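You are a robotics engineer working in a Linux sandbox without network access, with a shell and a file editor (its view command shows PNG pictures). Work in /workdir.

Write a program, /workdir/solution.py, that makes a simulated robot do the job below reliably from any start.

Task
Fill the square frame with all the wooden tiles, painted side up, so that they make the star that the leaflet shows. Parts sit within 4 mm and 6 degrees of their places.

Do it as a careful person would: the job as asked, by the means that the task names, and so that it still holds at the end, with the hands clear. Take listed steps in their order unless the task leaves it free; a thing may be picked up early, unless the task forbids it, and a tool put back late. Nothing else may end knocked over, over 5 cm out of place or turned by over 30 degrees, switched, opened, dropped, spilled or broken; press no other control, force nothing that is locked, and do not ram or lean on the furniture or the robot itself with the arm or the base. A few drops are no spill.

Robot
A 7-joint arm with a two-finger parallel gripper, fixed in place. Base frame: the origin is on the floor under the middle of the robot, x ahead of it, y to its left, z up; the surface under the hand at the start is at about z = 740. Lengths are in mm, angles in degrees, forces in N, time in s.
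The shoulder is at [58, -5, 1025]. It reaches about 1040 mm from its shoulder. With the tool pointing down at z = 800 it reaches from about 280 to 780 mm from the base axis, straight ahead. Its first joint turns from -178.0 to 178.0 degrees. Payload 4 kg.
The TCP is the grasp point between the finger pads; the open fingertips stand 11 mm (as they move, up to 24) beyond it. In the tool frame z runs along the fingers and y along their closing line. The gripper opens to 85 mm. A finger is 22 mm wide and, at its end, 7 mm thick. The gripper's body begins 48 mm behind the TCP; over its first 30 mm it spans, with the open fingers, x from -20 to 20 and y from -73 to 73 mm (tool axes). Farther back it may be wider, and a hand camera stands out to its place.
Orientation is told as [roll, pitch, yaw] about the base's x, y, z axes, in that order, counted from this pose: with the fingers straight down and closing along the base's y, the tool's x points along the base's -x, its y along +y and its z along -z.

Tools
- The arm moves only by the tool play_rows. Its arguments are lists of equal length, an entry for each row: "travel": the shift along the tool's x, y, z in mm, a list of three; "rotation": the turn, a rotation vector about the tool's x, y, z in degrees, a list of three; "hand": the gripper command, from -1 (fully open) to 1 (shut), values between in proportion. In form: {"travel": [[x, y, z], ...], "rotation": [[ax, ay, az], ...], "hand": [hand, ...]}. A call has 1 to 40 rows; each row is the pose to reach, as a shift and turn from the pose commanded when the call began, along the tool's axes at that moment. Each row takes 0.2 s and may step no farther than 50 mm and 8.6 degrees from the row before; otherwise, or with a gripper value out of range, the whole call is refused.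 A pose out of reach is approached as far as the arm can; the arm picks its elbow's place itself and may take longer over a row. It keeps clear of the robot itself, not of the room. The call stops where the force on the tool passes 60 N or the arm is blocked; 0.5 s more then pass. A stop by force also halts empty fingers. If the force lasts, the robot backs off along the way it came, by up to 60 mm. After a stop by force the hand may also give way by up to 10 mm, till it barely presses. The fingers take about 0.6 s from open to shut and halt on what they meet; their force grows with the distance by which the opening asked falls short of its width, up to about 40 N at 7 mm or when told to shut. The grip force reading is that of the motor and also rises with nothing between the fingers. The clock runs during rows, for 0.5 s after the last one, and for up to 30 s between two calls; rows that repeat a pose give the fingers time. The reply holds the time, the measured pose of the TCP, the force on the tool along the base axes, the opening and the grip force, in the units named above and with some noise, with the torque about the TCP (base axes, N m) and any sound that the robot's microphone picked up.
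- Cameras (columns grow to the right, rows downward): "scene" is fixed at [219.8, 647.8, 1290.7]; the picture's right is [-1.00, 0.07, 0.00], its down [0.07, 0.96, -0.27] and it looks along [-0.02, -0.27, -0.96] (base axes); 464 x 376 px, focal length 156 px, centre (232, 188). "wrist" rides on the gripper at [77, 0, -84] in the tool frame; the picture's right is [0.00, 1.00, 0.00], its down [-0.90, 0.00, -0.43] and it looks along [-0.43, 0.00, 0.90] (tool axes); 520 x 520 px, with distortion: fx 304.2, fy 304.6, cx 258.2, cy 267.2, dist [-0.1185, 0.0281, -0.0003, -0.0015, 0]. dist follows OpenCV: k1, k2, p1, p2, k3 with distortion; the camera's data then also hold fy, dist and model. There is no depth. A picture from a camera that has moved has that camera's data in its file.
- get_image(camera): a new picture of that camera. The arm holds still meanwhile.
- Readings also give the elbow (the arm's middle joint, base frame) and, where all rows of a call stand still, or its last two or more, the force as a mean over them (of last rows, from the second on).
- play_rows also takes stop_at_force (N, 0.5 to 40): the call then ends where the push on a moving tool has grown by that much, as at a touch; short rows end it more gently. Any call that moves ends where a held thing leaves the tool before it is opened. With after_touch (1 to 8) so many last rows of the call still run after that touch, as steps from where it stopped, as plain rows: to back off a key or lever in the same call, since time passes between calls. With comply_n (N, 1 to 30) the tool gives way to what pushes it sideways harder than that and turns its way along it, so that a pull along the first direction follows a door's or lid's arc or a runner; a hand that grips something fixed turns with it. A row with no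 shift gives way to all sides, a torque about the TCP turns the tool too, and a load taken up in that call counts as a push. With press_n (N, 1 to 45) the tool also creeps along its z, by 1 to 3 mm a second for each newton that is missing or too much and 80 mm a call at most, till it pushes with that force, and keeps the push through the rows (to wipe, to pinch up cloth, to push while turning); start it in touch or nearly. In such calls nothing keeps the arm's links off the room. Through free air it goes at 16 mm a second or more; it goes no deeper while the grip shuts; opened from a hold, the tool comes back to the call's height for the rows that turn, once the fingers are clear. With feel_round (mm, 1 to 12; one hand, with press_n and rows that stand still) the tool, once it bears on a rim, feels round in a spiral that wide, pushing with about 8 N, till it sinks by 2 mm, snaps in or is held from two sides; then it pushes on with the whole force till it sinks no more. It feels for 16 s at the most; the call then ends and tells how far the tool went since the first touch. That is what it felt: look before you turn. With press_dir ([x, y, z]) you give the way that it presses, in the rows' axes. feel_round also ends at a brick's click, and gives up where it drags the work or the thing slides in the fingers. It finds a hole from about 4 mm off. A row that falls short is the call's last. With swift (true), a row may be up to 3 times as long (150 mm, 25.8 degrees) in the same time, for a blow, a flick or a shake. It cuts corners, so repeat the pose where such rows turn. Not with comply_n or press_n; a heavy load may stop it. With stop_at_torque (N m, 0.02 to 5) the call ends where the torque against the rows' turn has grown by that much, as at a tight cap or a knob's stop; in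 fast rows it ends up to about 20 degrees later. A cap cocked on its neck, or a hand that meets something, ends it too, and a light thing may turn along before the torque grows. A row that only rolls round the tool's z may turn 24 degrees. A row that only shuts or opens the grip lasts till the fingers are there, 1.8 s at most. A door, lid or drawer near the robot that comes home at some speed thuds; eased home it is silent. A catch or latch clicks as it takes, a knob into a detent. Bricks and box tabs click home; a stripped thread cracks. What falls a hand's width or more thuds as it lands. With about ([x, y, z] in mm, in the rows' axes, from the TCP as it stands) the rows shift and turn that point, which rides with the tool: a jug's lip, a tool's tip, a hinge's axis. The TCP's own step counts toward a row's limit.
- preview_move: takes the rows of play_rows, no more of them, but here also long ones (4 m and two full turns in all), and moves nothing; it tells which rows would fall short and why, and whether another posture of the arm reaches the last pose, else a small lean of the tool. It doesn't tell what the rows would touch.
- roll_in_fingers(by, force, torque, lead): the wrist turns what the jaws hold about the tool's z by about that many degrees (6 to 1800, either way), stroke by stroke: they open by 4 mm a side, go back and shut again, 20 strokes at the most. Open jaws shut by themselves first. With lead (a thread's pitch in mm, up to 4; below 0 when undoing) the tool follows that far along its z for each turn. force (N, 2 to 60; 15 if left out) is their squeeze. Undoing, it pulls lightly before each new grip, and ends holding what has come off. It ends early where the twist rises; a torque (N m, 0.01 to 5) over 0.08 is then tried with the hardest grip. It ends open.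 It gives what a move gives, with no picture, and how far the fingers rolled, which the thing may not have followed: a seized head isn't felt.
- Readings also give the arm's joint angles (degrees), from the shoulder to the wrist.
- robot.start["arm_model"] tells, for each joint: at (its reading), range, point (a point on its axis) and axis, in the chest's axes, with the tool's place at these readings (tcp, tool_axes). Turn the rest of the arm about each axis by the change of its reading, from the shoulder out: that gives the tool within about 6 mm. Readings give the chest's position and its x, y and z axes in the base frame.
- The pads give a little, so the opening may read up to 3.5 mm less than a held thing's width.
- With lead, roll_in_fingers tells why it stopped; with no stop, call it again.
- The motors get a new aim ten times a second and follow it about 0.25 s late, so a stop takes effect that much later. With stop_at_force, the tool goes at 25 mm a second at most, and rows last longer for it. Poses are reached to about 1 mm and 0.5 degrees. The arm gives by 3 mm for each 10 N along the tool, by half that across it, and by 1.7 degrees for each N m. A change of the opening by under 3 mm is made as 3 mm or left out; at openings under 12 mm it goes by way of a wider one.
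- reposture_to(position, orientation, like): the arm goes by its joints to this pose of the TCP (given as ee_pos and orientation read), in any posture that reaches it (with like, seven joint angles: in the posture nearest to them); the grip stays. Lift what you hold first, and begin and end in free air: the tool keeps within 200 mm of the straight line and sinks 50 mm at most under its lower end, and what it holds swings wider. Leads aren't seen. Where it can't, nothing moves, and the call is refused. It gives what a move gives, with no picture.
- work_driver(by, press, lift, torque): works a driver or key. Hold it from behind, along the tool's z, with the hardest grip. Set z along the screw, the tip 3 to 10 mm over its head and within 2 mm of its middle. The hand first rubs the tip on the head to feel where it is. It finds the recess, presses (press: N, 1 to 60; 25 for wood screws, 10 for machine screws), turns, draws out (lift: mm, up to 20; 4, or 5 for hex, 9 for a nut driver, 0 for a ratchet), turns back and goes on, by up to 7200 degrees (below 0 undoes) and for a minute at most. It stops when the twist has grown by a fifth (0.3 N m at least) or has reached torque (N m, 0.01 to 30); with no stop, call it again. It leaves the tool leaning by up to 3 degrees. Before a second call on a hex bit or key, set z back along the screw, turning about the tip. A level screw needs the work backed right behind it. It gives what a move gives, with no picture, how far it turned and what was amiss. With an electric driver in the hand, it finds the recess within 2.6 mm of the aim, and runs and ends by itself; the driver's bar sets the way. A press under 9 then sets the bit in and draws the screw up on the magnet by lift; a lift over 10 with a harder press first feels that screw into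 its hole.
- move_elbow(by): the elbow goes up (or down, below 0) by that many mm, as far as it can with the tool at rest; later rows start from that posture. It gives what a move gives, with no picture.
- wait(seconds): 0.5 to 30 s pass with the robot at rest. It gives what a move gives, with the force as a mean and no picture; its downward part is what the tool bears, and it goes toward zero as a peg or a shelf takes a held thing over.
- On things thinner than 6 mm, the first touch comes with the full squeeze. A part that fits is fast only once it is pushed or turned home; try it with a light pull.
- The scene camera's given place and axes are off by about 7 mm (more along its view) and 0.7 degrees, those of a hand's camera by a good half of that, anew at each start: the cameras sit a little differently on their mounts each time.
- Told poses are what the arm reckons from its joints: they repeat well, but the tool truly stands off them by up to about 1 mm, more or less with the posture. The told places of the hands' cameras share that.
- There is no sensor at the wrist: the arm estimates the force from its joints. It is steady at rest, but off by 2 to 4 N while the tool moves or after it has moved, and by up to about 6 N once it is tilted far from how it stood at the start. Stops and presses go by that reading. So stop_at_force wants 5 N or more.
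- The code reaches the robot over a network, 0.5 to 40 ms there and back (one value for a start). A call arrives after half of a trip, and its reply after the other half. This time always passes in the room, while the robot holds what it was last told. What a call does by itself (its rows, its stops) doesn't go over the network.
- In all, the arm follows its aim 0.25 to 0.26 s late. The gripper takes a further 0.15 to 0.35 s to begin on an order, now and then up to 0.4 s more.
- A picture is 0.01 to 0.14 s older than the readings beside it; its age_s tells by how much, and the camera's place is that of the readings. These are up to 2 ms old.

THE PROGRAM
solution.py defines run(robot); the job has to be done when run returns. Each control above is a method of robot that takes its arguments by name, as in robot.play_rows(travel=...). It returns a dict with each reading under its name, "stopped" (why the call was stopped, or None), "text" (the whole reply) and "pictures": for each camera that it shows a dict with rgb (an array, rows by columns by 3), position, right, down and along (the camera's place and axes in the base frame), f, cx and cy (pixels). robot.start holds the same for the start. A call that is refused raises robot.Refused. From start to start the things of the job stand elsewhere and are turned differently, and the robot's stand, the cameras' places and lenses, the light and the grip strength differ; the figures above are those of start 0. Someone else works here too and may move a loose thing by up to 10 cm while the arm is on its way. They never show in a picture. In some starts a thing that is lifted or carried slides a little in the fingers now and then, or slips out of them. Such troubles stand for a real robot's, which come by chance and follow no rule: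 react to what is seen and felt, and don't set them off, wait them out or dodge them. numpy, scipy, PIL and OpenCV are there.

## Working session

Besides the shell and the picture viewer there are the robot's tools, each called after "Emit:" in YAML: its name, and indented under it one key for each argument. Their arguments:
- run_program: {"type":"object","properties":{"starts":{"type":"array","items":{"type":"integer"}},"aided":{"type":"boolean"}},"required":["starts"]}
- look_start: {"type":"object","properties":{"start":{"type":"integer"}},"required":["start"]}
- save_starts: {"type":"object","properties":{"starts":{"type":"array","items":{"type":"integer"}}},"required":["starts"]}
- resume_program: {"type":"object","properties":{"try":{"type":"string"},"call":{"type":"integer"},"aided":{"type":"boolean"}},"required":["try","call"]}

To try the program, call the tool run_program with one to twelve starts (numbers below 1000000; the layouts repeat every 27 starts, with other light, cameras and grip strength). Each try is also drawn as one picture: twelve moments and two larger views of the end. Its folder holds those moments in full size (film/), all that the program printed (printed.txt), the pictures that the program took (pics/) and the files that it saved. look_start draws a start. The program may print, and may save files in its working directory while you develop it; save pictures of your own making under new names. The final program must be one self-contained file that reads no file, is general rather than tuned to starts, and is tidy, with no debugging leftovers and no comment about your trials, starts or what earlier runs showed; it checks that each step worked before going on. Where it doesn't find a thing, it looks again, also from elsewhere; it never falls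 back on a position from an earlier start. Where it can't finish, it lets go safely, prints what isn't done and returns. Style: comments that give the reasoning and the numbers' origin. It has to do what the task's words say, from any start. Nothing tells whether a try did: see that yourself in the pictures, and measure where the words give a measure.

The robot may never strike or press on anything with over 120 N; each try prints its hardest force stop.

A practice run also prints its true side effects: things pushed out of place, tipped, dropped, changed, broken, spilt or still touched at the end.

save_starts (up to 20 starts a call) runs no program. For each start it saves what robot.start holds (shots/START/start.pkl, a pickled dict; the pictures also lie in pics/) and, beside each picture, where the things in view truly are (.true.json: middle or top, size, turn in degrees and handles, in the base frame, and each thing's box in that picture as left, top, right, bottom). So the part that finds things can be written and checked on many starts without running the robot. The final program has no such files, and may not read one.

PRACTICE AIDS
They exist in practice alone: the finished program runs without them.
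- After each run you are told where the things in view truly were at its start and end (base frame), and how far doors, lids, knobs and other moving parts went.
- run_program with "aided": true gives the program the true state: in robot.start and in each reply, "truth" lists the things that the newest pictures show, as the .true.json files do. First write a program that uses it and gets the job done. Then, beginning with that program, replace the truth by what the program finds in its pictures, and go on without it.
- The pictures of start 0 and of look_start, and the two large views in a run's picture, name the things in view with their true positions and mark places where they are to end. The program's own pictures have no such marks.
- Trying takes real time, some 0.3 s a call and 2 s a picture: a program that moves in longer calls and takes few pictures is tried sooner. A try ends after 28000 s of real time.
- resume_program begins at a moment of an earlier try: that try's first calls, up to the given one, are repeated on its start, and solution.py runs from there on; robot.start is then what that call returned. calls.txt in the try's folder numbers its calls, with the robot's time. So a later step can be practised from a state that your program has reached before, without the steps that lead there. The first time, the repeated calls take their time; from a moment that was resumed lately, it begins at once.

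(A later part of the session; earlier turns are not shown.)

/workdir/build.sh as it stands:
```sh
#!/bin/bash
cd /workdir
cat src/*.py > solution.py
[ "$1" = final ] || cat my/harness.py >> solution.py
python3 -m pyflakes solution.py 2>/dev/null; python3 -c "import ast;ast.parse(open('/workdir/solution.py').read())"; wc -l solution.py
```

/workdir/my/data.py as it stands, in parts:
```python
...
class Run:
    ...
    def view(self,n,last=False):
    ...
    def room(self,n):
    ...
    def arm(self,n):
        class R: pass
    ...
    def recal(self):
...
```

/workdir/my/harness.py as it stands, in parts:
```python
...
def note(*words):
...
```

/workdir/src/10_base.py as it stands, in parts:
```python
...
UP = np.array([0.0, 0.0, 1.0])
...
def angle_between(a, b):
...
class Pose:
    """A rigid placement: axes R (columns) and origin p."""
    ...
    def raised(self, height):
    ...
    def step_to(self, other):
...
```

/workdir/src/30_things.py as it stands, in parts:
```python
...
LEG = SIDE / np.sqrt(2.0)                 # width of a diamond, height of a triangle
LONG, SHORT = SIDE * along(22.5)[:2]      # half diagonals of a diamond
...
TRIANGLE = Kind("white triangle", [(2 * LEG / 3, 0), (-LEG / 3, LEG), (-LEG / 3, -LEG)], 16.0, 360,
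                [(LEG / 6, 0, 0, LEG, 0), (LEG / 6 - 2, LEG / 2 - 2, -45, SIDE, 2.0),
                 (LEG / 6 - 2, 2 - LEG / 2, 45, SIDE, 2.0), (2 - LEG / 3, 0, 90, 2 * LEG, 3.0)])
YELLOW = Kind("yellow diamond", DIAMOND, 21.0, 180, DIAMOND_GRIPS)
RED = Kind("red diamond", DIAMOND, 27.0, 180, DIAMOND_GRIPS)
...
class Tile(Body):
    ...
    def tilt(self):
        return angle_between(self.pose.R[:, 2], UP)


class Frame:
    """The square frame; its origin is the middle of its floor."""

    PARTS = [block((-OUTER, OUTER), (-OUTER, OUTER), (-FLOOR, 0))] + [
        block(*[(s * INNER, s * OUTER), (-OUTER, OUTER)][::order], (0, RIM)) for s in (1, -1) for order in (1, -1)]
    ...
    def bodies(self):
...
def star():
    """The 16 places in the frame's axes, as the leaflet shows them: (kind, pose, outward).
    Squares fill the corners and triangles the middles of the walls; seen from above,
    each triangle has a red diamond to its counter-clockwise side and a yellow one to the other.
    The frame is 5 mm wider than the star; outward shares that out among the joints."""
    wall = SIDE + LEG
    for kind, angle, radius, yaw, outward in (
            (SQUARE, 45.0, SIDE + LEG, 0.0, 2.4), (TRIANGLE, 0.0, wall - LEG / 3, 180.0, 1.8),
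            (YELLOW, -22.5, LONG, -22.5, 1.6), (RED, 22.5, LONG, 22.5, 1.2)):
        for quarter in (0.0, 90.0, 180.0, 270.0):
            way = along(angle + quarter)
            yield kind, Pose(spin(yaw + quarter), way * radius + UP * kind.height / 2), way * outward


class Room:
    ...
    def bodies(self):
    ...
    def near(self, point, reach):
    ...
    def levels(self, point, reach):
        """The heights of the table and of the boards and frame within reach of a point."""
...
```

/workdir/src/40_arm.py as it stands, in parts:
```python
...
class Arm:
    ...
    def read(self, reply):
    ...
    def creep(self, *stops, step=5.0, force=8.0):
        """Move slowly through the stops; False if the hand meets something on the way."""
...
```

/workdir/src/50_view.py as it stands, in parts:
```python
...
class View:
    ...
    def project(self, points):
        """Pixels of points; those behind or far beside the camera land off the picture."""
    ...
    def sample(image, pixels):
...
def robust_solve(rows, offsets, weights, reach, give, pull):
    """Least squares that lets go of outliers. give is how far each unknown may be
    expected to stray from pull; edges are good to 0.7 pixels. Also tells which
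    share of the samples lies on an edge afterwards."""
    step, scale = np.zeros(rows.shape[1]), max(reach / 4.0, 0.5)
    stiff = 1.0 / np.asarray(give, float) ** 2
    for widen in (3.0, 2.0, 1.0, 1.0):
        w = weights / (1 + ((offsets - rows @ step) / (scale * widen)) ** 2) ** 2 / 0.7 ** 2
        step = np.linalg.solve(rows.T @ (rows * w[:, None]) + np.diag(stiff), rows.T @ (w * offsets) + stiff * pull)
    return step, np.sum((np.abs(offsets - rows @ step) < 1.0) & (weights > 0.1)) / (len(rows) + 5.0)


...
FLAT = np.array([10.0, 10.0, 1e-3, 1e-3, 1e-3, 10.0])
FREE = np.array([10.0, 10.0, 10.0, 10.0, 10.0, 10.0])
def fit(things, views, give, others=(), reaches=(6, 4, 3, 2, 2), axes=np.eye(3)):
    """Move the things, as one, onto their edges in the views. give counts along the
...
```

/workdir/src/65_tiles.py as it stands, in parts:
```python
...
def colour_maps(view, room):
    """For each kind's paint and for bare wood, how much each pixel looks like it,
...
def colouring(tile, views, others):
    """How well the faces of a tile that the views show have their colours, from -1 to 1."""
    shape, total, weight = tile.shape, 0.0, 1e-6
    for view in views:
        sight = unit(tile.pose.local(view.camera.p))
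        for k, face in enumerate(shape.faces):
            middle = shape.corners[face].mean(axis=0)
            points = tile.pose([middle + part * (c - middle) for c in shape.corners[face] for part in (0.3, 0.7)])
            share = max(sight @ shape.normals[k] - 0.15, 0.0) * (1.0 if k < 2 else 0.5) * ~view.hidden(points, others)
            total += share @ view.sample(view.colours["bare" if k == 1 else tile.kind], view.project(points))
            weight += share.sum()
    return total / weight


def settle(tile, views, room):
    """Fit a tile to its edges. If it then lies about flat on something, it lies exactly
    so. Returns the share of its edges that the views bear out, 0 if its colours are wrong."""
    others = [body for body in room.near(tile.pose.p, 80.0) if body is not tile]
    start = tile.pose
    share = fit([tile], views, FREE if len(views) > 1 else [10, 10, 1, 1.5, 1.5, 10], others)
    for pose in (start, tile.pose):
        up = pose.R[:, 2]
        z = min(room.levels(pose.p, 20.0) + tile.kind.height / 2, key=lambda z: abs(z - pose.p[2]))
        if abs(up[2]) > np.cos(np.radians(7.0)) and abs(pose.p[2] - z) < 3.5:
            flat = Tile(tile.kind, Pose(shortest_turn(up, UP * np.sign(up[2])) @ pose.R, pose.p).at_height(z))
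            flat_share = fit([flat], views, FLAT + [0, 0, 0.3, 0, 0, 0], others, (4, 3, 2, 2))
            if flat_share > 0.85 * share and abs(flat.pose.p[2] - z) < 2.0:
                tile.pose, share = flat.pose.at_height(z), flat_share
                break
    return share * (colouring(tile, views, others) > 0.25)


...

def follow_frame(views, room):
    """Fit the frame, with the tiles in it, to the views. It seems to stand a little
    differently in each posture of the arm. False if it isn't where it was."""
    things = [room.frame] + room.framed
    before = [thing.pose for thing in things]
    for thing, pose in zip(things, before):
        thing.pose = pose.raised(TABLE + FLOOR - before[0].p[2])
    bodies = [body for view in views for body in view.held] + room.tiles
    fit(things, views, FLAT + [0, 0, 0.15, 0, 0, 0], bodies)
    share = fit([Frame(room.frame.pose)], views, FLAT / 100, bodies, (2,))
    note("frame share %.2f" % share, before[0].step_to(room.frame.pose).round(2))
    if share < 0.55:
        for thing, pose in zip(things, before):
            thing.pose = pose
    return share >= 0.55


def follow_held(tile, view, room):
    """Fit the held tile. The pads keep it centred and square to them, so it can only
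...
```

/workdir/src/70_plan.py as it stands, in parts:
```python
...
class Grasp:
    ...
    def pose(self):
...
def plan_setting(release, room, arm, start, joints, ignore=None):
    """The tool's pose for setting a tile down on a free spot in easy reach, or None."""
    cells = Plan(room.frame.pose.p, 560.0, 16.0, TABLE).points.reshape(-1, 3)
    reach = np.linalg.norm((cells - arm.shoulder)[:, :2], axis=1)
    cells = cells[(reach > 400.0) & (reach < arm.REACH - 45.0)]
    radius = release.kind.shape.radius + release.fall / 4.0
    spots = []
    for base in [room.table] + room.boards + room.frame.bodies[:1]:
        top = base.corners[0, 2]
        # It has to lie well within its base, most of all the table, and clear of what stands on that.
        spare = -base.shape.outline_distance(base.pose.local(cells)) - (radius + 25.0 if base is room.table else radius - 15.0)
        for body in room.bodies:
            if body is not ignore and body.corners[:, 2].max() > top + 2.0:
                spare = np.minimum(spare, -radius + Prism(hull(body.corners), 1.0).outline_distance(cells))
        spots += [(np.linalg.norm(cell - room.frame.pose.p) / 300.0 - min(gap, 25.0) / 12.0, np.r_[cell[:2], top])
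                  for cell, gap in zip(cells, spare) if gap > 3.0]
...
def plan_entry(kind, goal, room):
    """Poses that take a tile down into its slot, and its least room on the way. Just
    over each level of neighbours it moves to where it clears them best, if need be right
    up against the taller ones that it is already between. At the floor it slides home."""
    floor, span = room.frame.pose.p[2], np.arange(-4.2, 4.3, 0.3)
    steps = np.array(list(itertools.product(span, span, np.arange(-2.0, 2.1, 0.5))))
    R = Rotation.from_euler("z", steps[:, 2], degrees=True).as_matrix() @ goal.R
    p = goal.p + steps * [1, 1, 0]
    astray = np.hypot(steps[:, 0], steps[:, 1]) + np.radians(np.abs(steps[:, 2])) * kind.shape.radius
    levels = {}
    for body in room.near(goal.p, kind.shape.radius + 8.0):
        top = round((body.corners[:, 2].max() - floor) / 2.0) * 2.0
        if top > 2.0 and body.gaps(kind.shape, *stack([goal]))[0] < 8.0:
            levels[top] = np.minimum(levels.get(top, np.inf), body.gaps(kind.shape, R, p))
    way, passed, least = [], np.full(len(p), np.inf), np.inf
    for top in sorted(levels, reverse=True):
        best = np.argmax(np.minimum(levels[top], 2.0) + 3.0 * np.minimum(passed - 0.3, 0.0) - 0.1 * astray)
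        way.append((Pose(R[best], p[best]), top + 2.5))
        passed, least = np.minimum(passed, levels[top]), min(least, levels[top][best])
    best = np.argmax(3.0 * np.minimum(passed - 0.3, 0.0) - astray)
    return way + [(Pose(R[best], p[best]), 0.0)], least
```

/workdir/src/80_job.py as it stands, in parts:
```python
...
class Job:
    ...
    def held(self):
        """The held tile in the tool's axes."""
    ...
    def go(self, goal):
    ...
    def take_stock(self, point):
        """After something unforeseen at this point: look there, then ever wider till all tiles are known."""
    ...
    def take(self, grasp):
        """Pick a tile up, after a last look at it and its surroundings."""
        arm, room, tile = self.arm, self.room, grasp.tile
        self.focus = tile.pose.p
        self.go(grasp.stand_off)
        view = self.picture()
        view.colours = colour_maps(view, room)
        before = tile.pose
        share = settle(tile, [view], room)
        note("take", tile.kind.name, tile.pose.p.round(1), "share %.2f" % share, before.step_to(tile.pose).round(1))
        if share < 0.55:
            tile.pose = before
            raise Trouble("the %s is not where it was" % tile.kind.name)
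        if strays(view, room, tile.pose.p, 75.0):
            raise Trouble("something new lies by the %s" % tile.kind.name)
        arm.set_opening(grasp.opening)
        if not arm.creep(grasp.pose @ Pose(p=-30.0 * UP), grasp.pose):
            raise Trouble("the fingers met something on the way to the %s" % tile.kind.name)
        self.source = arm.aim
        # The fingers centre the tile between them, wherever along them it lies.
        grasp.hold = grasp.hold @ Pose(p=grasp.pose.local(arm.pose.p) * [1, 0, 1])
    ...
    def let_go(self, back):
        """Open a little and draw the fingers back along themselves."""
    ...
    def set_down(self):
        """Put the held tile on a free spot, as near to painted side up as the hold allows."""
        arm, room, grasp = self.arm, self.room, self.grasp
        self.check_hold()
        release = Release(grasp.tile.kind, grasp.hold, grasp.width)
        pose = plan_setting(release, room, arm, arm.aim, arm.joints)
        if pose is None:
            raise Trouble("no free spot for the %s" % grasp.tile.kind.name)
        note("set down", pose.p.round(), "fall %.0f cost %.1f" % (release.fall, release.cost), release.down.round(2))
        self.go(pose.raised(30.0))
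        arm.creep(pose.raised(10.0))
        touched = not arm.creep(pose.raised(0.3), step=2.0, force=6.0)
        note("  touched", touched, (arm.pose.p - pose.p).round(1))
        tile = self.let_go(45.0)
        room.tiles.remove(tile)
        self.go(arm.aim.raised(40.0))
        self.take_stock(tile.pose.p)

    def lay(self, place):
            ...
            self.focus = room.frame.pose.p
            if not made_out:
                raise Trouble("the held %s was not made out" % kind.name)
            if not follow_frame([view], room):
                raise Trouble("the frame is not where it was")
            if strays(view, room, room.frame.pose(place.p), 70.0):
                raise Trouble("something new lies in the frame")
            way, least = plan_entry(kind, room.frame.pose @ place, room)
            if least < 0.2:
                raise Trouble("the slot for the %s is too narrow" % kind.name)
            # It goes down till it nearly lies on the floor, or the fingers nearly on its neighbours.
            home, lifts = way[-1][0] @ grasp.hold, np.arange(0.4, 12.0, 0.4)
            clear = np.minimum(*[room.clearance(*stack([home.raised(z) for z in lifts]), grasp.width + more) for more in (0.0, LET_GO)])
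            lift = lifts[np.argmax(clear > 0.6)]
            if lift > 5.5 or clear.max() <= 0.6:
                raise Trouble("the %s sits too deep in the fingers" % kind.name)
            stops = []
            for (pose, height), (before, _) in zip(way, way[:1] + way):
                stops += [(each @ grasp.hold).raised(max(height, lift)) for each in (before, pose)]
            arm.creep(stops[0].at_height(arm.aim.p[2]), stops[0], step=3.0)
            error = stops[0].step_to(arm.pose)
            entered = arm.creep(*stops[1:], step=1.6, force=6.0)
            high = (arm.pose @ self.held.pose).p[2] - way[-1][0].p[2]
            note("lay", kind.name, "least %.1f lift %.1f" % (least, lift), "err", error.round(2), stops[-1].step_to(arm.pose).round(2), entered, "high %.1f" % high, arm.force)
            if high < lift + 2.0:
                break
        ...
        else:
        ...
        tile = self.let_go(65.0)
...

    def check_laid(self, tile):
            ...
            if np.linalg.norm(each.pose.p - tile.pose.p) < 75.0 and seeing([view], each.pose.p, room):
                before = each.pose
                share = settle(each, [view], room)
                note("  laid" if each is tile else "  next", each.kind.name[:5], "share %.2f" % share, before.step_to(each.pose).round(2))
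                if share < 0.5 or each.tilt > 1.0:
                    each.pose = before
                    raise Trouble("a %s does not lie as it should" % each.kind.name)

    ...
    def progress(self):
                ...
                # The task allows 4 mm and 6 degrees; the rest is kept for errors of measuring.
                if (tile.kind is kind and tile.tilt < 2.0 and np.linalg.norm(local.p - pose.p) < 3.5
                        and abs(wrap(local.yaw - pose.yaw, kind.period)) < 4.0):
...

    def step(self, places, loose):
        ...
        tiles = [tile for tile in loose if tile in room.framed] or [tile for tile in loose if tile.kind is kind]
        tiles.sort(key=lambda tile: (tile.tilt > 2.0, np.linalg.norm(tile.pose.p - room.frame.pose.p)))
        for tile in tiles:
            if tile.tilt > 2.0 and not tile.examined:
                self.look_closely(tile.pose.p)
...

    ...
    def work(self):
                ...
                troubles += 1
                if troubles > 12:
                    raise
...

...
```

```bash
cd /workdir
python3 - <<'E'
def sub(f,a,b):
    s=open('src/'+f).read(); assert s.count(a)==1,(f,a,s.count(a)); open('src/'+f,'w').write(s.replace(a,b))
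sub('50_view.py','''    share of the samples lies on an edge afterwards."""''','''    share of the samples then lies on an edge, to a pixel or (from close by) 0.7 mm."""''')
sub('50_view.py','''    return step, np.sum((np.abs(offsets - rows @ step) < 1.0) & (weights > 0.1)) / (len(rows) + 5.0)''',
'''    on_edge = np.abs(offsets - rows @ step) < np.maximum(1.0, 0.7 * np.linalg.norm(rows[:, :3], axis=1))
    return step, np.sum(on_edge & (weights > 0.1)) / (len(rows) + 5.0)''')
sub('30_things.py','''The frame is 5 mm wider''','''The frame is 4 mm wider''')
sub('30_things.py','''0.0, 2.4), (TRIANGLE, 0.0, wall - LEG / 3, 180.0, 1.8),
            (YELLOW, -22.5, LONG, -22.5, 1.6), (RED, 22.5, LONG, 22.5, 1.2)):''','''0.0, 2.0), (TRIANGLE, 0.0, wall - LEG / 3, 180.0, 1.5),
            (YELLOW, -22.5, LONG, -22.5, 1.2), (RED, 22.5, LONG, 22.5, 1.0)):''')
sub('65_tiles.py','''    share = fit([tile], views, FREE if len(views) > 1 else [10, 10, 1, 1.5, 1.5, 10], others)''','''    share = fit([tile], views, FREE, others)''')
sub('65_tiles.py','''def follow_frame(views, room):''','''def follow_tile(tile, view, room):
    """Fit a known tile to one view, which tells little about its height and tilt.
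    False, and the tile is left as it was, if it isn't made out there."""
    others, before = [body for body in room.near(tile.pose.p, 80.0) if body is not tile] + view.held, tile.pose
    share = fit([tile], [view], FLAT if tile.flat else [3.0, 3.0, 0.15, 0.3, 0.3, 2.0], others)
    colour = colouring(tile, [view], others)
    note("  follow", tile.kind.name[:5], "%.2f %.2f" % (share, colour), before.step_to(tile.pose).round(2))
    if share < 0.55 or colour < -0.2:
        tile.pose = before
    return tile.pose is not before


def follow_frame(views, room):''')
sub('65_tiles.py','''    fit(things, views, FLAT + [0, 0, 0.15, 0, 0, 0], bodies)
    share = fit([Frame(room.frame.pose)], views, FLAT / 100, bodies, (2,))
    note("frame share %.2f" % share, before[0].step_to(room.frame.pose).round(2))
''','''    joint = fit(things, views, FLAT + [0, 0, 0.1, 0, 0, 0], bodies)
    share = fit([Frame(room.frame.pose)], views, FLAT / 100, bodies, (2,))
    note("frame share %.2f %.2f" % (joint, share), before[0].step_to(room.frame.pose).round(2))
    share = max(share, joint)
''')
sub('30_things.py','''        return angle_between(self.pose.R[:, 2], UP)
''','''        return angle_between(self.pose.R[:, 2], UP)

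    @property
    def flat(self):
        """Level, and painted side up."""
        return self.tilt < 2.0
''')
sub('70_plan.py',"for base in [room.table] + room.boards + room.frame.bodies[:1]:","for base in [room.table] + room.boards:")
sub('70_plan.py','''up against the taller ones that it is already between. At the floor it slides home."""''','''up against the taller ones that it is already between. Just over the floor it moves home."""''')
sub('70_plan.py',"np.minimum(levels[top], 2.0)","np.minimum(levels[top], 1.6)")
sub('70_plan.py',"    return way + [(Pose(R[best], p[best]), 0.0)], least","    return way + [(Pose(R[best], p[best]), 0.0)], least")
sub('80_job.py','''        before = tile.pose
        share = settle(tile, [view], room)
        note("take", tile.kind.name, tile.pose.p.round(1), "share %.2f" % share, before.step_to(tile.pose).round(1))
        if share < 0.55:
            tile.pose = before
            raise''','''        note("take", tile.kind.name, tile.pose.p.round(1), "tilt %.0f cost %.1f" % (tile.tilt, grasp.cost), grasp.pose.R[:, 2].round(2), grasp.opening)
        if not follow_tile(tile, view, room):
            raise''')
sub('80_job.py','''        tile = self.let_go(45.0)
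        room.tiles.remove(tile)
        self.go(arm.aim.raised(40.0))
        self.take_stock(tile.pose.p)''','''        self.take_stock(self.let_go(45.0).pose.p)''')
sub('80_job.py','''        touched = not arm.creep(pose.raised(0.3), step=2.0, force=6.0)''','''        touched = not arm.creep(pose.raised(0.5), step=2.0)''')
sub('80_job.py',"if least < 0.2:","if least < -1.2:")
sub('80_job.py','''            for (pose, height), (before, _) in zip(way, way[:1] + way):
                stops += [(each @ grasp.hold).raised(max(height, lift)) for each in (before, pose)]
''','''            for (pose, height), (before, _) in zip(way, way[:1] + way):
                stops += [(each @ grasp.hold).raised(max(height, lift + 2.0)) for each in (before, pose)]
            stops.append(home.raised(lift))
''')
sub('80_job.py',"entered = arm.creep(*stops[1:], step=1.6, force=6.0)","entered = arm.creep(*stops[1:], step=1.6, force=9.0)")
sub('80_job.py',"if high < lift + 2.0:","if entered and high < lift + 3.0:")
sub('80_job.py','''                before = each.pose
                share = settle(each, [view], room)
                note("  laid" if each is tile else "  next", each.kind.name[:5], "share %.2f" % share, before.step_to(each.pose).round(2))
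                if share < 0.5 or each.tilt > 1.0:
                    each.pose = before
                    raise''','''                if not follow_tile(each, view, room):
                    raise''')
sub('80_job.py',"tile.kind is kind and tile.tilt < 2.0 and","tile.kind is kind and tile.flat and")
sub('80_job.py',"(tile.tilt > 2.0, np","(not tile.flat, np")
sub('80_job.py',"if tile.tilt > 2.0 and not tile.examined","if not (tile.flat or tile.examined)")
sub('80_job.py',"troubles > 12","troubles > 20")
E
cat > my/res6.py <<'E'
exec(open('/workdir/my/data.py').read())
r=Run(sys.argv[1]); r.recal()
for i,n in enumerate(r.pics):
    s=r.calls[n-1][2].get('snap',{})
    if 'grasp' not in s or 'grasp' in r.calls[r.pics[i-1]-1][2]['snap']: continue
    v=r.view(n); room=r.room(n); print(n,v.held[0].kind.name[:3],end=' '); follow_held(v.held[0],v,room); print('     ',end=''); follow_frame([v],room)
v=r.view(535); room=r.room(535); v.colours=colour_maps(v,room); follow_frame([v],room)
for t in room.framed: follow_tile(t,v,room)
E
python3 my/res6.py 009
```

```text
recal 0.9965034965034965 [-0.4   0.62  0.12  0.1   0.07  0.13] [457.63 497.08 747.5 ]
40 gre held 0.91 0.91 [ 0.35 -0.65 -0.02 -0.    0.    0.13] [ 0.53 -0.56 -0.35 -0.01  0.64 -0.12]
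     frame share 0.93 0.93 [ 0.47  0.58  0.04  0.   -0.   -0.03]
70 gre held 0.91 0.94 [-0.3  -0.55 -0.02  0.    0.    0.12] [-0.13 -0.48 -0.29 -0.    0.38 -0.  ]
     frame share 0.93 0.93 [ 0.78 -0.22 -0.31 -0.    0.   -0.05]
85 gre held 0.71 0.87 [ 0.39  0.44 -0.01 -0.   -0.    0.37] [ 0.16  0.45  0.32  0.03 -1.97  0.4 ]
     frame share 0.85 0.95 [-0.82  0.17 -0.12 -0.   -0.   -0.28]
133 gre held 0.71 0.70 [-0.85 -0.28 -0.02 -0.   -0.    0.17] [-0.88 -0.27 -0.09  0.01 -1.57  0.17]
     frame share 0.93 0.93 [ 0.43 -0.68 -0.25  0.   -0.   -0.17]
154 gre held 0.85 0.80 [-0.15 -0.59 -0.02 -0.   -0.    0.41] [-0.24 -0.52  0.31 -0.01 -1.43  0.14]
     frame share 0.94 0.93 [-0.49  0.7   0.09  0.   -0.    0.07]
174 gre held 0.84 0.93 [ 0.25 -0.24  0.01 -0.    0.    0.49] [ 0.77 -0.07 -0.37 -0.03  2.71  0.87]
     frame share 0.00 0.00 [ 0.    0.   -0.24  0.    0.    0.  ]
197 gre held 0.94 0.94 [-0.55 -0.24 -0.02 -0.   -0.    0.12] [-0.25 -0.27 -0.47 -0.    0.4   0.11]
     frame share 0.93 0.94 [ 0.47  0.28 -0.21 -0.   -0.   -0.26]
212 whi held 0.85 0.86 [-0.79 -0.36 -0.02  0.   -0.    0.25] [-0.19 -0.16 -0.87 -0.01 -0.54  0.12]
     frame share 0.96 0.91 [ 0.28 -0.52 -0.33 -0.   -0.   -0.25]
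242 whi held 0.85 0.85 [-0.98 -0.15 -0.02  0.   -0.    0.08] [-0.59  0.01 -0.61  0.   -0.65 -0.07]
     frame share 0.93 0.90 [ 0.44 -0.44 -0.51 -0.   -0.   -0.22]
272 whi held 0.88 0.88 [-0.56 -0.26 -0.03 -0.   -0.    0.36] [-0.21 -0.12 -0.61 -0.   -0.61  0.15]
     frame share 0.95 0.93 [ 0.34 -0.41 -0.48 -0.   -0.   -0.18]
302 gre held 0.92 0.88 [-1.35 -0.15 -0.05  0.   -0.    0.01] [-0.7  -0.02 -1.03  0.    0.63  0.13]
     frame share 0.94 0.93 [ 0.65 -0.22 -0.41 -0.   -0.   -0.28]
317 whi held 0.87 0.86 [-0.71 -0.26 -0.02  0.   -0.    0.34] [-0.15 -0.07 -0.83 -0.01 -0.57  0.17]
     frame share 0.95 0.93 [-0.14 -0.22 -0.14  0.   -0.   -0.11]
332 whi held 0.86 0.86 [-0.06 -0.3  -0.02 -0.   -0.    0.16] [ 0.1  -0.22 -0.28 -0.   -0.36  0.07]
     frame share 0.94 0.94 [ 0.09  0.14 -0.4   0.   -0.   -0.19]
347 whi held 0.87 0.88 [-1.39 -0.72 -0.03 -0.   -0.    0.55] [-0.83 -0.49 -0.92 -0.01 -0.96  0.16]
     frame share 0.86 0.90 [ 1.09 -0.05 -0.3  -0.   -0.   -0.27]
377 whi held 0.88 0.91 [-0.68 -0.94 -0.02 -0.   -0.    0.53] [ 0.2  -0.61 -1.28 -0.01 -0.71  0.31]
     frame share 0.84 0.92 [ 0.9   0.17 -0.4   0.   -0.   -0.53]
399 whi held 0.91 0.91 [-1.63  0.29 -0.01 -0.   -0.    0.44] [-1.67  0.36  0.02 -0.   -0.91  0.38]
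     frame share 0.90 0.93 [ 0.8  -0.86  0.22 -0.    0.   -0.05]
419 whi held 0.86 0.86 [-0.12 -0.39 -0.01  0.    0.   -0.09] [ 1.44 -0.33 -2.64  0.   -2.07 -0.21]
     frame share 0.00 0.00 [ 0.    0.   -0.03  0.    0.    0.  ]
441 whi held 0.91 0.91 [-0.62 -0.16 -0.02  0.   -0.    0.03] [-0.42 -0.23 -0.25  0.   -1.08  0.03]
     frame share 0.87 0.94 [-0.71  0.27 -0.02 -0.    0.    0.07]
479 whi held 0.90 0.89 [-0.49 -0.11 -0.03 -0.   -0.   -0.  ] [-0.02 -0.21 -0.68  0.   -0.87  0.03]
     frame share 0.78 0.94 [-0.41 -0.11  0.19  0.   -0.   -0.12]
500 yel held 0.82 0.84 [ 0.17 -0.7  -0.02 -0.   -0.    0.7 ] [ 0.34 -0.41 -0.63 -0.01 -0.86  0.19]
     frame share 0.84 0.85 [ 0.11  0.46 -0.09  0.   -0.    0.02]
529 yel held 0.87 0.88 [-0.63 -0.64 -0.03  0.   -0.    0.06] [-0.56 -0.49 -0.3   0.01 -0.69 -0.21]
     frame share 0.93 0.93 [ 0.67  0.04 -0.19 -0.    0.   -0.25]
551 yel held 0.93 0.92 [-0.4   0.24 -0.02 -0.    0.    0.38] [ 0.04  0.4  -1.07 -0.01 -0.1   0.27]
     frame share 0.92 0.96 [ 0.1  -0.42  0.18 -0.    0.    0.05]
567 yel held 0.90 0.93 [ 0.2  -0.14 -0.   -0.   -0.    0.09] [ 0.12 -0.16  0.15 -0.01 -1.23  0.28]
     frame share 0.89 0.90 [ 0.43  0.68  0.18 -0.   -0.   -0.09]
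frame share 0.86 0.97 [-0.29 -0.41 -0.1  -0.   -0.   -0.02]
  follow green 0.93 0.84 [-0.22  0.01  0.   -0.   -0.   -0.26]
  follow green 0.92 0.72 [-0.02  0.15  0.   -0.    0.   -0.06]
  follow green 0.68 0.95 [-0.07 -0.22 -0.   -0.   -0.   -0.85]
  follow green 0.95 0.84 [-0.   -0.07  0.   -0.   -0.    0.15]
  follow white 0.90 0.66 [ 0.19 -0.41  0.   -0.   -0.    0.07]
  follow white 0.71 0.24 [ 0.49 -0.63 -0.    0.   -0.    0.22]
  follow white 0.90 0.23 [-0.11  0.27  0.   -0.    0.   -0.36]
  follow white 0.90 0.33 [-0.02  0.07  0.    0.   -0.    0.  ]
  follow yello 0.67 0.98 [ 0.54 -0.77  0.   -0.    0.    1.42]
  follow yello 0.95 0.95 [ 0.07  1.15  0.   -0.    0.   -0.53]
```

```bash
cd /workdir && cat > my/sub.py <<'E'
def sub(f,a,b):
    s=open('/workdir/src/'+f).read(); assert s.count(a)==1,(f,a,s.count(a)); open('/workdir/src/'+f,'w').write(s.replace(a,b))
E
python3 - <<'E'
exec(open('my/sub.py').read())
sub('65_tiles.py','''            total += share @ view.sample(view.colours["bare" if k == 1 else tile.kind], view.project(points))
            weight += share.sum()
''','''            values = view.sample(view.colours["bare" if k == 1 else tile.kind], view.project(points))
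            total, weight = total + share @ values, weight + share @ np.where(values, 1.0, 0.1)
''')
E
python3 my/res6.py 009 | tail -6; ./build.sh
```

```text
  follow white 0.90 0.95 [ 0.19 -0.41  0.   -0.   -0.    0.07]
  follow white 0.71 0.68 [ 0.49 -0.63 -0.    0.   -0.    0.22]
  follow white 0.90 0.56 [-0.11  0.27  0.   -0.    0.   -0.36]
  follow white 0.90 0.83 [-0.02  0.07  0.    0.   -0.    0.  ]
  follow yello 0.67 0.98 [ 0.54 -0.77  0.   -0.    0.    1.42]
  follow yello 0.95 0.95 [ 0.07  1.15  0.   -0.    0.   -0.53]
1780 solution.py
```

Emit:
run_program:
  starts: [1,2,16]

```text
start 1: the program ran to its end; ended at 655 s after 353 calls; force stops 0; side effects: none; picture: runs/010_start1/film.png
truly, at the start (base frame, mm): square tile frame middle [459.0, 497.0, 748.0], turned -44.0 degrees; square tile middle [49.0, 686.0, 758.0], turned -39.0 degrees; square tile middle [367.0, 630.0, 764.0], turned 162.0 degrees; square tile middle [632.0, 155.0, 764.0], turned 32.0 degrees; square tile middle [608.0, 380.0, 764.0], turned -40.0 degrees; triangle tile middle [229.0, 519.0, 764.0], turned 57.0 degrees; triangle tile middle [202.0, 634.0, 764.0], turned 50.0 degrees; triangle tile middle [619.0, 259.0, 764.0], turned 45.0 degrees; triangle tile middle [792.0, 207.0, 752.0], turned 39.0 degrees; diamond tile middle [160.0, 581.0, 766.0], turned -44.0 degrees; diamond tile middle [179.0, 753.0, 766.0], turned -39.0 degrees; diamond tile middle [462.0, 282.0, 766.0], turned -105.0 degrees; diamond tile middle [690.0, 199.0, 766.0], turned -47.0 degrees; diamond tile middle [134.0, 696.0, 769.0], turned -43.0 degrees; diamond tile middle [278.0, 581.0, 769.0], turned -43.0 degrees; diamond tile middle [573.0, 211.0, 769.0],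 turned -40.0 degrees
truly, at the end (base frame, mm): square tile frame middle [459.0, 497.0, 748.0], turned -44.0 degrees; square tile middle [459.0, 416.0, 755.0], turned -44.0 degrees; square tile middle [539.0, 497.0, 755.0], turned 136.0 degrees; square tile middle [378.0, 496.0, 755.0], turned 46.0 degrees; square tile middle [458.0, 577.0, 755.0], turned -44.0 degrees; triangle tile middle [504.0, 543.0, 755.0], turned 46.0 degrees; triangle tile middle [504.0, 453.0, 755.0], turned -44.0 degrees; triangle tile middle [413.0, 541.0, 755.0], turned 136.0 degrees; triangle tile middle [414.0, 451.0, 755.0], turned -134.0 degrees; diamond tile middle [499.0, 514.0, 758.0], turned 0.0 degrees; diamond tile middle [418.0, 480.0, 758.0], turned 1.0 degrees; diamond tile middle [441.0, 537.0, 758.0], turned -89.0 degrees; diamond tile middle [476.0, 457.0, 758.0], turned -90.0 degrees; diamond tile middle [474.0, 537.0, 761.0], turned 45.0 degrees; diamond tile middle [499.0, 481.0, 761.0], turned -44.0 degrees; diamond tile middle [442.0, 456.0, 761.0], turned 46.0 degrees
The star is complete.
t 655.2 cpu 57 troubles 2 [53 108] the grip on the green square is 63 mm wide|[341 631] a white triangle does not lie as it should

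start 2: the program ran to its end; ended at 712 s after 377 calls; force stops 0; side effects: none; picture: runs/010_start2/film.png
truly, at the start (base frame, mm): square tile frame middle [423.0, 465.0, 748.0], turned -45.0 degrees; square tile middle [37.0, 689.0, 759.0], turned 112.0 degrees; square tile middle [363.0, 608.0, 764.0], turned 139.0 degrees; square tile middle [600.0, 92.0, 764.0], turned 11.0 degrees; square tile middle [555.0, 406.0, 759.0], turned -137.0 degrees; triangle tile middle [206.0, 449.0, 753.0], turned 107.0 degrees; triangle tile middle [263.0, 670.0, 764.0], turned 36.0 degrees; triangle tile middle [589.0, 226.0, 764.0], turned 45.0 degrees; triangle tile middle [757.0, 218.0, 764.0], turned -88.0 degrees; diamond tile middle [109.0, 581.0, 766.0], turned -135.0 degrees; diamond tile middle [156.0, 772.0, 766.0], turned 117.0 degrees; diamond tile middle [622.0, 323.0, 766.0], turned 92.0 degrees; diamond tile middle [658.0, 165.0, 766.0], turned -48.0 degrees; diamond tile middle [134.0, 700.0, 769.0], turned -49.0 degrees; diamond tile middle [312.0, 557.0, 769.0], turned 115.0 degrees; diamond tile middle [486.0, 119.0, 756.0], turned 125.0 degrees
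truly, at the end (base frame, mm): square tile frame middle [423.0, 464.0, 748.0], turned -45.0 degrees; square tile middle [504.0, 465.0, 755.0], turned 135.0 degrees; square tile middle [423.0, 545.0, 755.0], turned 135.0 degrees; square tile middle [342.0, 464.0, 755.0], turned 45.0 degrees; square tile middle [423.0, 384.0, 755.0], turned -135.0 degrees; triangle tile middle [378.0, 509.0, 755.0], turned 136.0 degrees; triangle tile middle [468.0, 509.0, 755.0], turned 45.0 degrees; triangle tile middle [469.0, 419.0, 755.0], turned -45.0 degrees; triangle tile middle [378.0, 420.0, 755.0], turned -134.0 degrees; diamond tile middle [464.0, 481.0, 758.0], turned -180.0 degrees; diamond tile middle [383.0, 448.0, 758.0], turned -179.0 degrees; diamond tile middle [440.0, 424.0, 758.0], turned 91.0 degrees; diamond tile middle [406.0, 505.0, 758.0], turned -89.0 degrees; diamond tile middle [440.0, 505.0, 761.0], turned -135.0 degrees; diamond tile middle [383.0, 481.0, 761.0], turned 136.0 degrees; diamond tile middle [406.0, 424.0, 761.0], turned 45.0 degrees
The star is complete.
t 712.4 cpu 58 troubles 1 [293 542] no green square can be taken

start 16: the program ran to its end; ended at 775 s after 421 calls; force stops 0; side effects: none; picture: runs/010_start16/film.png
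truly, at the start (base frame, mm): square tile frame middle [387.0, 430.0, 748.0], turned -45.0 degrees; square tile middle [21.0, 646.0, 764.0], turned 128.0 degrees; square tile middle [305.0, 576.0, 764.0], turned 154.0 degrees; square tile middle [608.0, 32.0, 756.0], turned -43.0 degrees; square tile middle [509.0, 338.0, 764.0], turned -14.0 degrees; triangle tile middle [216.0, 396.0, 748.0], turned -89.0 degrees; triangle tile middle [215.0, 699.0, 764.0], turned -137.0 degrees; triangle tile middle [539.0, 189.0, 764.0], turned 43.0 degrees; triangle tile middle [692.0, 208.0, 761.0], turned -13.0 degrees; diamond tile middle [125.0, 504.0, 766.0], turned 159.0 degrees; diamond tile middle [134.0, 764.0, 766.0], turned 170.0 degrees; diamond tile middle [427.0, 208.0, 766.0], turned -50.0 degrees; diamond tile middle [607.0, 127.0, 766.0], turned -49.0 degrees; diamond tile middle [96.0, 665.0, 769.0], turned -49.0 degrees; diamond tile middle [226.0, 535.0, 769.0], turned -49.0 degrees; diamond tile middle [491.0, 142.0, 769.0], turned -42.0 degrees
truly, at the end (base frame, mm): square tile frame middle [388.0, 430.0, 748.0], turned -45.0 degrees; square tile middle [307.0, 430.0, 755.0], turned 135.0 degrees; square tile middle [388.0, 511.0, 755.0], turned 135.0 degrees; square tile middle [388.0, 349.0, 755.0], turned -45.0 degrees; square tile middle [469.0, 430.0, 755.0], turned -45.0 degrees; triangle tile middle [343.0, 476.0, 755.0], turned 135.0 degrees; triangle tile middle [342.0, 385.0, 755.0], turned -135.0 degrees; triangle tile middle [433.0, 475.0, 755.0], turned 45.0 degrees; triangle tile middle [434.0, 385.0, 755.0], turned -45.0 degrees; diamond tile middle [347.0, 414.0, 758.0], turned -179.0 degrees; diamond tile middle [428.0, 447.0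, 758.0], turned 180.0 degrees; diamond tile middle [406.0, 389.0, 758.0], turned -92.0 degrees; diamond tile middle [371.0, 470.0, 758.0], turned -90.0 degrees; diamond tile middle [405.0, 471.0, 761.0], turned -135.0 degrees; diamond tile middle [429.0, 414.0, 761.0], turned -46.0 degrees; diamond tile middle [371.0, 390.0, 761.0], turned 45.0 degrees
The star is complete.
t 774.9 cpu 64 troubles 3 [265 480] the yellow diamond sits too deep in the fingers|[315 569] no green square can be taken|[351 638] the tile has slipped out
```

```bash
cd /workdir; cat > my/l.sh <<'E'
#!/bin/bash
# context round each trouble
for d in runs/$1*; do echo "== $d"; grep -n -B${2:-6} -A${3:-6} -i "trouble\|Traceback\|skipped" $d/log.txt | cut -d: -f2- | sed 's/^[0-9]*-//' | cut -c1-175; done
E
chmod +x my/l.sh; my/l.sh 010 5 8
```

```text
== runs/010_start1
[47 99] frame share 0.93 0.94 [-0.05 -0.17  0.05  0.    0.   -0.03]
[47 99]   follow green 0.81 0.85 [ 0.03 -0.18  0.   -0.   -0.    0.17]
[49 101] take green square [606.3 380.2 764. ] tilt 0 cost 0.0 [ 0. -0. -1.] 63.0
[49 101]   follow green 0.95 0.87 [ 0.63  0.    0.   -0.   -0.    0.3 ]
[52 106] width 0.0 46.0 23.9
[53 108] TROUBLE: the grip on the green square is 63 mm wide
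[61 122] tile? green square [668. 319. 762.] 2 share 0.96 area 1853 [667.3 318.6 764. ] 0
[63 126] take green square [667.3 318.6 764. ] tilt 0 cost 0.0 [ 0. -0. -1.] 63.0
[63 126]   follow green 0.95 0.84 [ 0.08  0.04  0.   -0.    0.    0.06]
[66 133] width 46.4 46.0 32.8
[70 138] held 0.92 0.92 [-0.38 -0.65 -0.03  0.   -0.   -0.02] [-0.07 -0.66 -0.5  -0.    0.31 -0.16]
[70 138] frame share 0.90 0.95 [ 0.45  0.32  0.1  -0.   -0.    0.1 ]
[72 144] lay green square least 1.6 lift 0.4 err [ 0.26 -0.23  0.38 -0.07  0.07  0.01] [ 0.46 -0.23 -0.02 -0.07  0.07  0.01] True high 0.4 [-0.3 -1.2  0.4]
[76 148] frame share 0.94 0.97 [-0.14  0.07 -0.11 -0.    0.   -0.05]
-
[337 627] lay red diamond least 0.2 lift 1.2 err [ 0.08 -0.18 -0.46 -0.    0.1   0.21] [-0.22 -0.18 -0.56 -0.    0.1   0.21] True high 0.6 [-0.9 -0.3  1.5]
[341 631] frame share 0.88 0.90 [-0.16 -0.13  0.16 -0.    0.    0.08]
[341 631]   follow red d 0.73 0.98 [-0.15  0.15  0.   -0.   -0.   -0.02]
[341 631]   follow green 0.92 0.98 [-0.11  0.33  0.   -0.   -0.   -0.35]
[341 631]   follow white 0.00 1.00 [0. 0. 0. 0. 0. 0.]
[341 631] TROUBLE: a white triangle does not lie as it should
[347 643] frame share 0.88 0.88 [ 0.14 -0.17 -0.36  0.    0.   -0.05]
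[353 655] frame share 0.89 0.88 [-0.17 -0.19 -0.   -0.    0.   -0.05]
== runs/010_start16
[258 467] take yellow diamond [135.2 763.5 766.5] tilt 0 cost 3.5 [ 0.25  0.18 -0.95] 49.526911934581186
[258 467]   follow yello 0.94 1.00 [-0.35  0.43  0.   -0.    0.   -0.19]
[261 473] width 32.9 32.526911934581186 43.6
[265 480] held 0.75 0.88 [ 0.75  0.26 -0.01  0.    0.    0.  ] [ 2.71  0.06 -2.85 -0.02 -5.77  0.25]
[265 480] frame share 0.91 0.95 [ 0.19 -0.28 -0.23 -0.   -0.    0.03]
[265 480] TROUBLE: the yellow diamond sits too deep in the fingers
[267 482] held 0.83 0.79 [-0.07  0.28 -0.   -0.    0.    0.21] [ 1.63 -0.05 -1.76  0.02  7.07 -0.43]
[267 482] set down [603. 375. 774.] fall 0 cost 0.0 [-0.4  -0.    0.92]
[270 488]   touched False [2.  1.5 5. ]
[287 519] take yellow diamond [612.7 382.5 750.5] tilt 0 cost 0.0 [ 0.  0. -1.] 49.526911934581186
[287 519]   follow yello 0.94 0.94 [ 0.36  0.04  0.   -0.    0.   -0.12]
[290 525] width 32.9 32.526911934581186 43.1
[294 530] held 0.88 0.86 [-0.06  0.32 -0.02  0.   -0.   -0.03] [ 0.21  0.11 -0.82  0.   -0.09  0.18]
[294 530] frame share 0.85 0.92 [-0.05  0.02 -0.02 -0.    0.   -0.02]
-
[315 569]   follow green 0.60 0.92 [-1.53  0.92  0.    0.    0.   -0.12]
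[315 569]   follow white 0.88 0.65 [ 0.06 -0.43  0.   -0.   -0.   -0.19]
[315 569]   follow white 0.84 0.99 [ 0.66  1.03 -0.    0.    0.   -0.92]
[315 569]   follow yello 0.88 0.92 [-0.04 -0.12  0.   -0.   -0.   -0.14]
[315 569]   follow yello 0.92 0.99 [ 0.43  0.95  0.   -0.   -0.    1.05]
[315 569] TROUBLE: no green square can be taken
[321 580] frame share 0.89 0.89 [ 0.4  -0.39 -0.38 -0.    0.   -0.03]
[324 588] take red diamond [226.8 534.7 769.5] tilt 0 cost 0.0 [ 0.  0. -1.] 49.526911934581186
[324 588]   follow red d 0.96 0.98 [-0.    0.21  0.   -0.   -0.    0.05]
[327 594] width 32.9 32.526911934581186 43.6
[331 599] held 0.84 0.83 [ 0.15  0.37  0.01  0.   -0.   -0.  ] [ 0.04  0.29  0.33  0.01 -0.78 -0.01]
[331 599] frame share 0.96 0.93 [-0.21  0.19  0.05 -0.   -0.    0.03]
[333 608] lay red diamond least 0.8 lift 1.2 err [ 0.11 -0.34 -0.05 -0.14  0.   -0.08] [ 0.21  0.26  0.25 -0.14  0.   -0.18] True high 1.5 [-1.6 -0.4 -0.9]
[337 612] frame share 0.96 0.96 [-0.05 -0.02  0.02 -0.   -0.    0.03]
-
[340 618]   follow red d 0.94 0.99 [-0.48  0.11  0.    0.    0.    0.18]
[343 625] width 32.9 32.526911934581186 43.2
[347 630] held 0.90 0.89 [ 0.77  0.33  0.01  0.   -0.   -0.16] [ 0.66  0.24  0.31  0.02 -0.2  -0.09]
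[347 630] frame share 0.97 0.93 [ 0.41 -0.04 -0.02 -0.    0.   -0.04]
[349 635] lay red diamond least 0.7 lift 0.4 err [-0.21 -0.19 -0.25 -0.14  0.14  0.19] [-1.51 -2.39 21.15 -0.14  0.14  0.19] False high 21.6 [-1.2  0.5  0.6]
[351 638] TROUBLE: the tile has slipped out
[359 654] frame share 0.76 0.94 [-0.39  0.06  0.02 -0.    0.    0.07]
[359 654] tile? red diamond [365. 385. 762.] 3 share 0.91 area 1078 [369.5 387.4 768.8] 28
[359 654] tile? white triangle [338. 382. 762.] 3 share 0.89 area 257 [337.9 381.2 755.5] 0
[365 666] frame share 0.93 0.92 [ 0.16  0.14 -0.04 -0.    0.   -0.01]
 cost 0.8, of it release 0.0, fall 0 32.526911934581186 [ 0.33 -0.03 -0.94] [-0.31 -0.    0.95]
[367 673] take red diamond [369.8 387.5 769. ] tilt 28 cost 0.8 [ 0.33 -0.03 -0.94] 49.526911934581186
[367 673]   follow red d 0.94 1.00 [-0.3   0.32  0.08 -0.02  0.03 -0.52]
[370 678] width 32.9 32.526911934581186 43.7
== runs/010_start2
[293 542]   follow white 0.85 0.61 [ 0.73  0.56 -0.   -0.    0.   -0.23]
[293 542]   follow yello 0.89 0.99 [ 0.17 -0.08  0.   -0.    0.    0.66]
[293 542]   follow yello 0.92 0.91 [-0.16 -0.34  0.   -0.    0.   -0.89]
[293 542]   follow red d 0.88 0.97 [-0.17 -0.02  0.   -0.    0.   -0.16]
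[293 542]   follow red d 0.93 0.95 [-0.53  0.12  0.   -0.    0.    0.28]
[293 542] TROUBLE: no green square can be taken
[299 555] frame share 0.88 0.94 [ 0.16 -0.49 -0.55 -0.    0.   -0.  ]
 cost 2.1, of it release 1.1, fall 35 27.0 [ 0.17 -0.18 -0.97] [-0.22  0.82  0.53]
[308 576] take red diamond [486.5 119.  757. ] tilt 92 cost 1.0 [ 0.17 -0.18 -0.97] 44.0
[308 576]   follow red d 0.90 1.00 [-0.4   0.55 -0.01 -0.02  0.02  0.71]
[311 582] width 27.2 27.0 35.2
[314 585] held 0.86 0.86 [-0.38  0.88 -0.01  0.   -0.    0.18] [-0.45  0.68 -0.1   0.03 -0.25  0.54]
[314 585] set down [298. 596. 802.] fall 35 cost 1.1 [-0.22  0.82  0.53]
[317 592]   touched False [-0.2  0.5  0.9]
```

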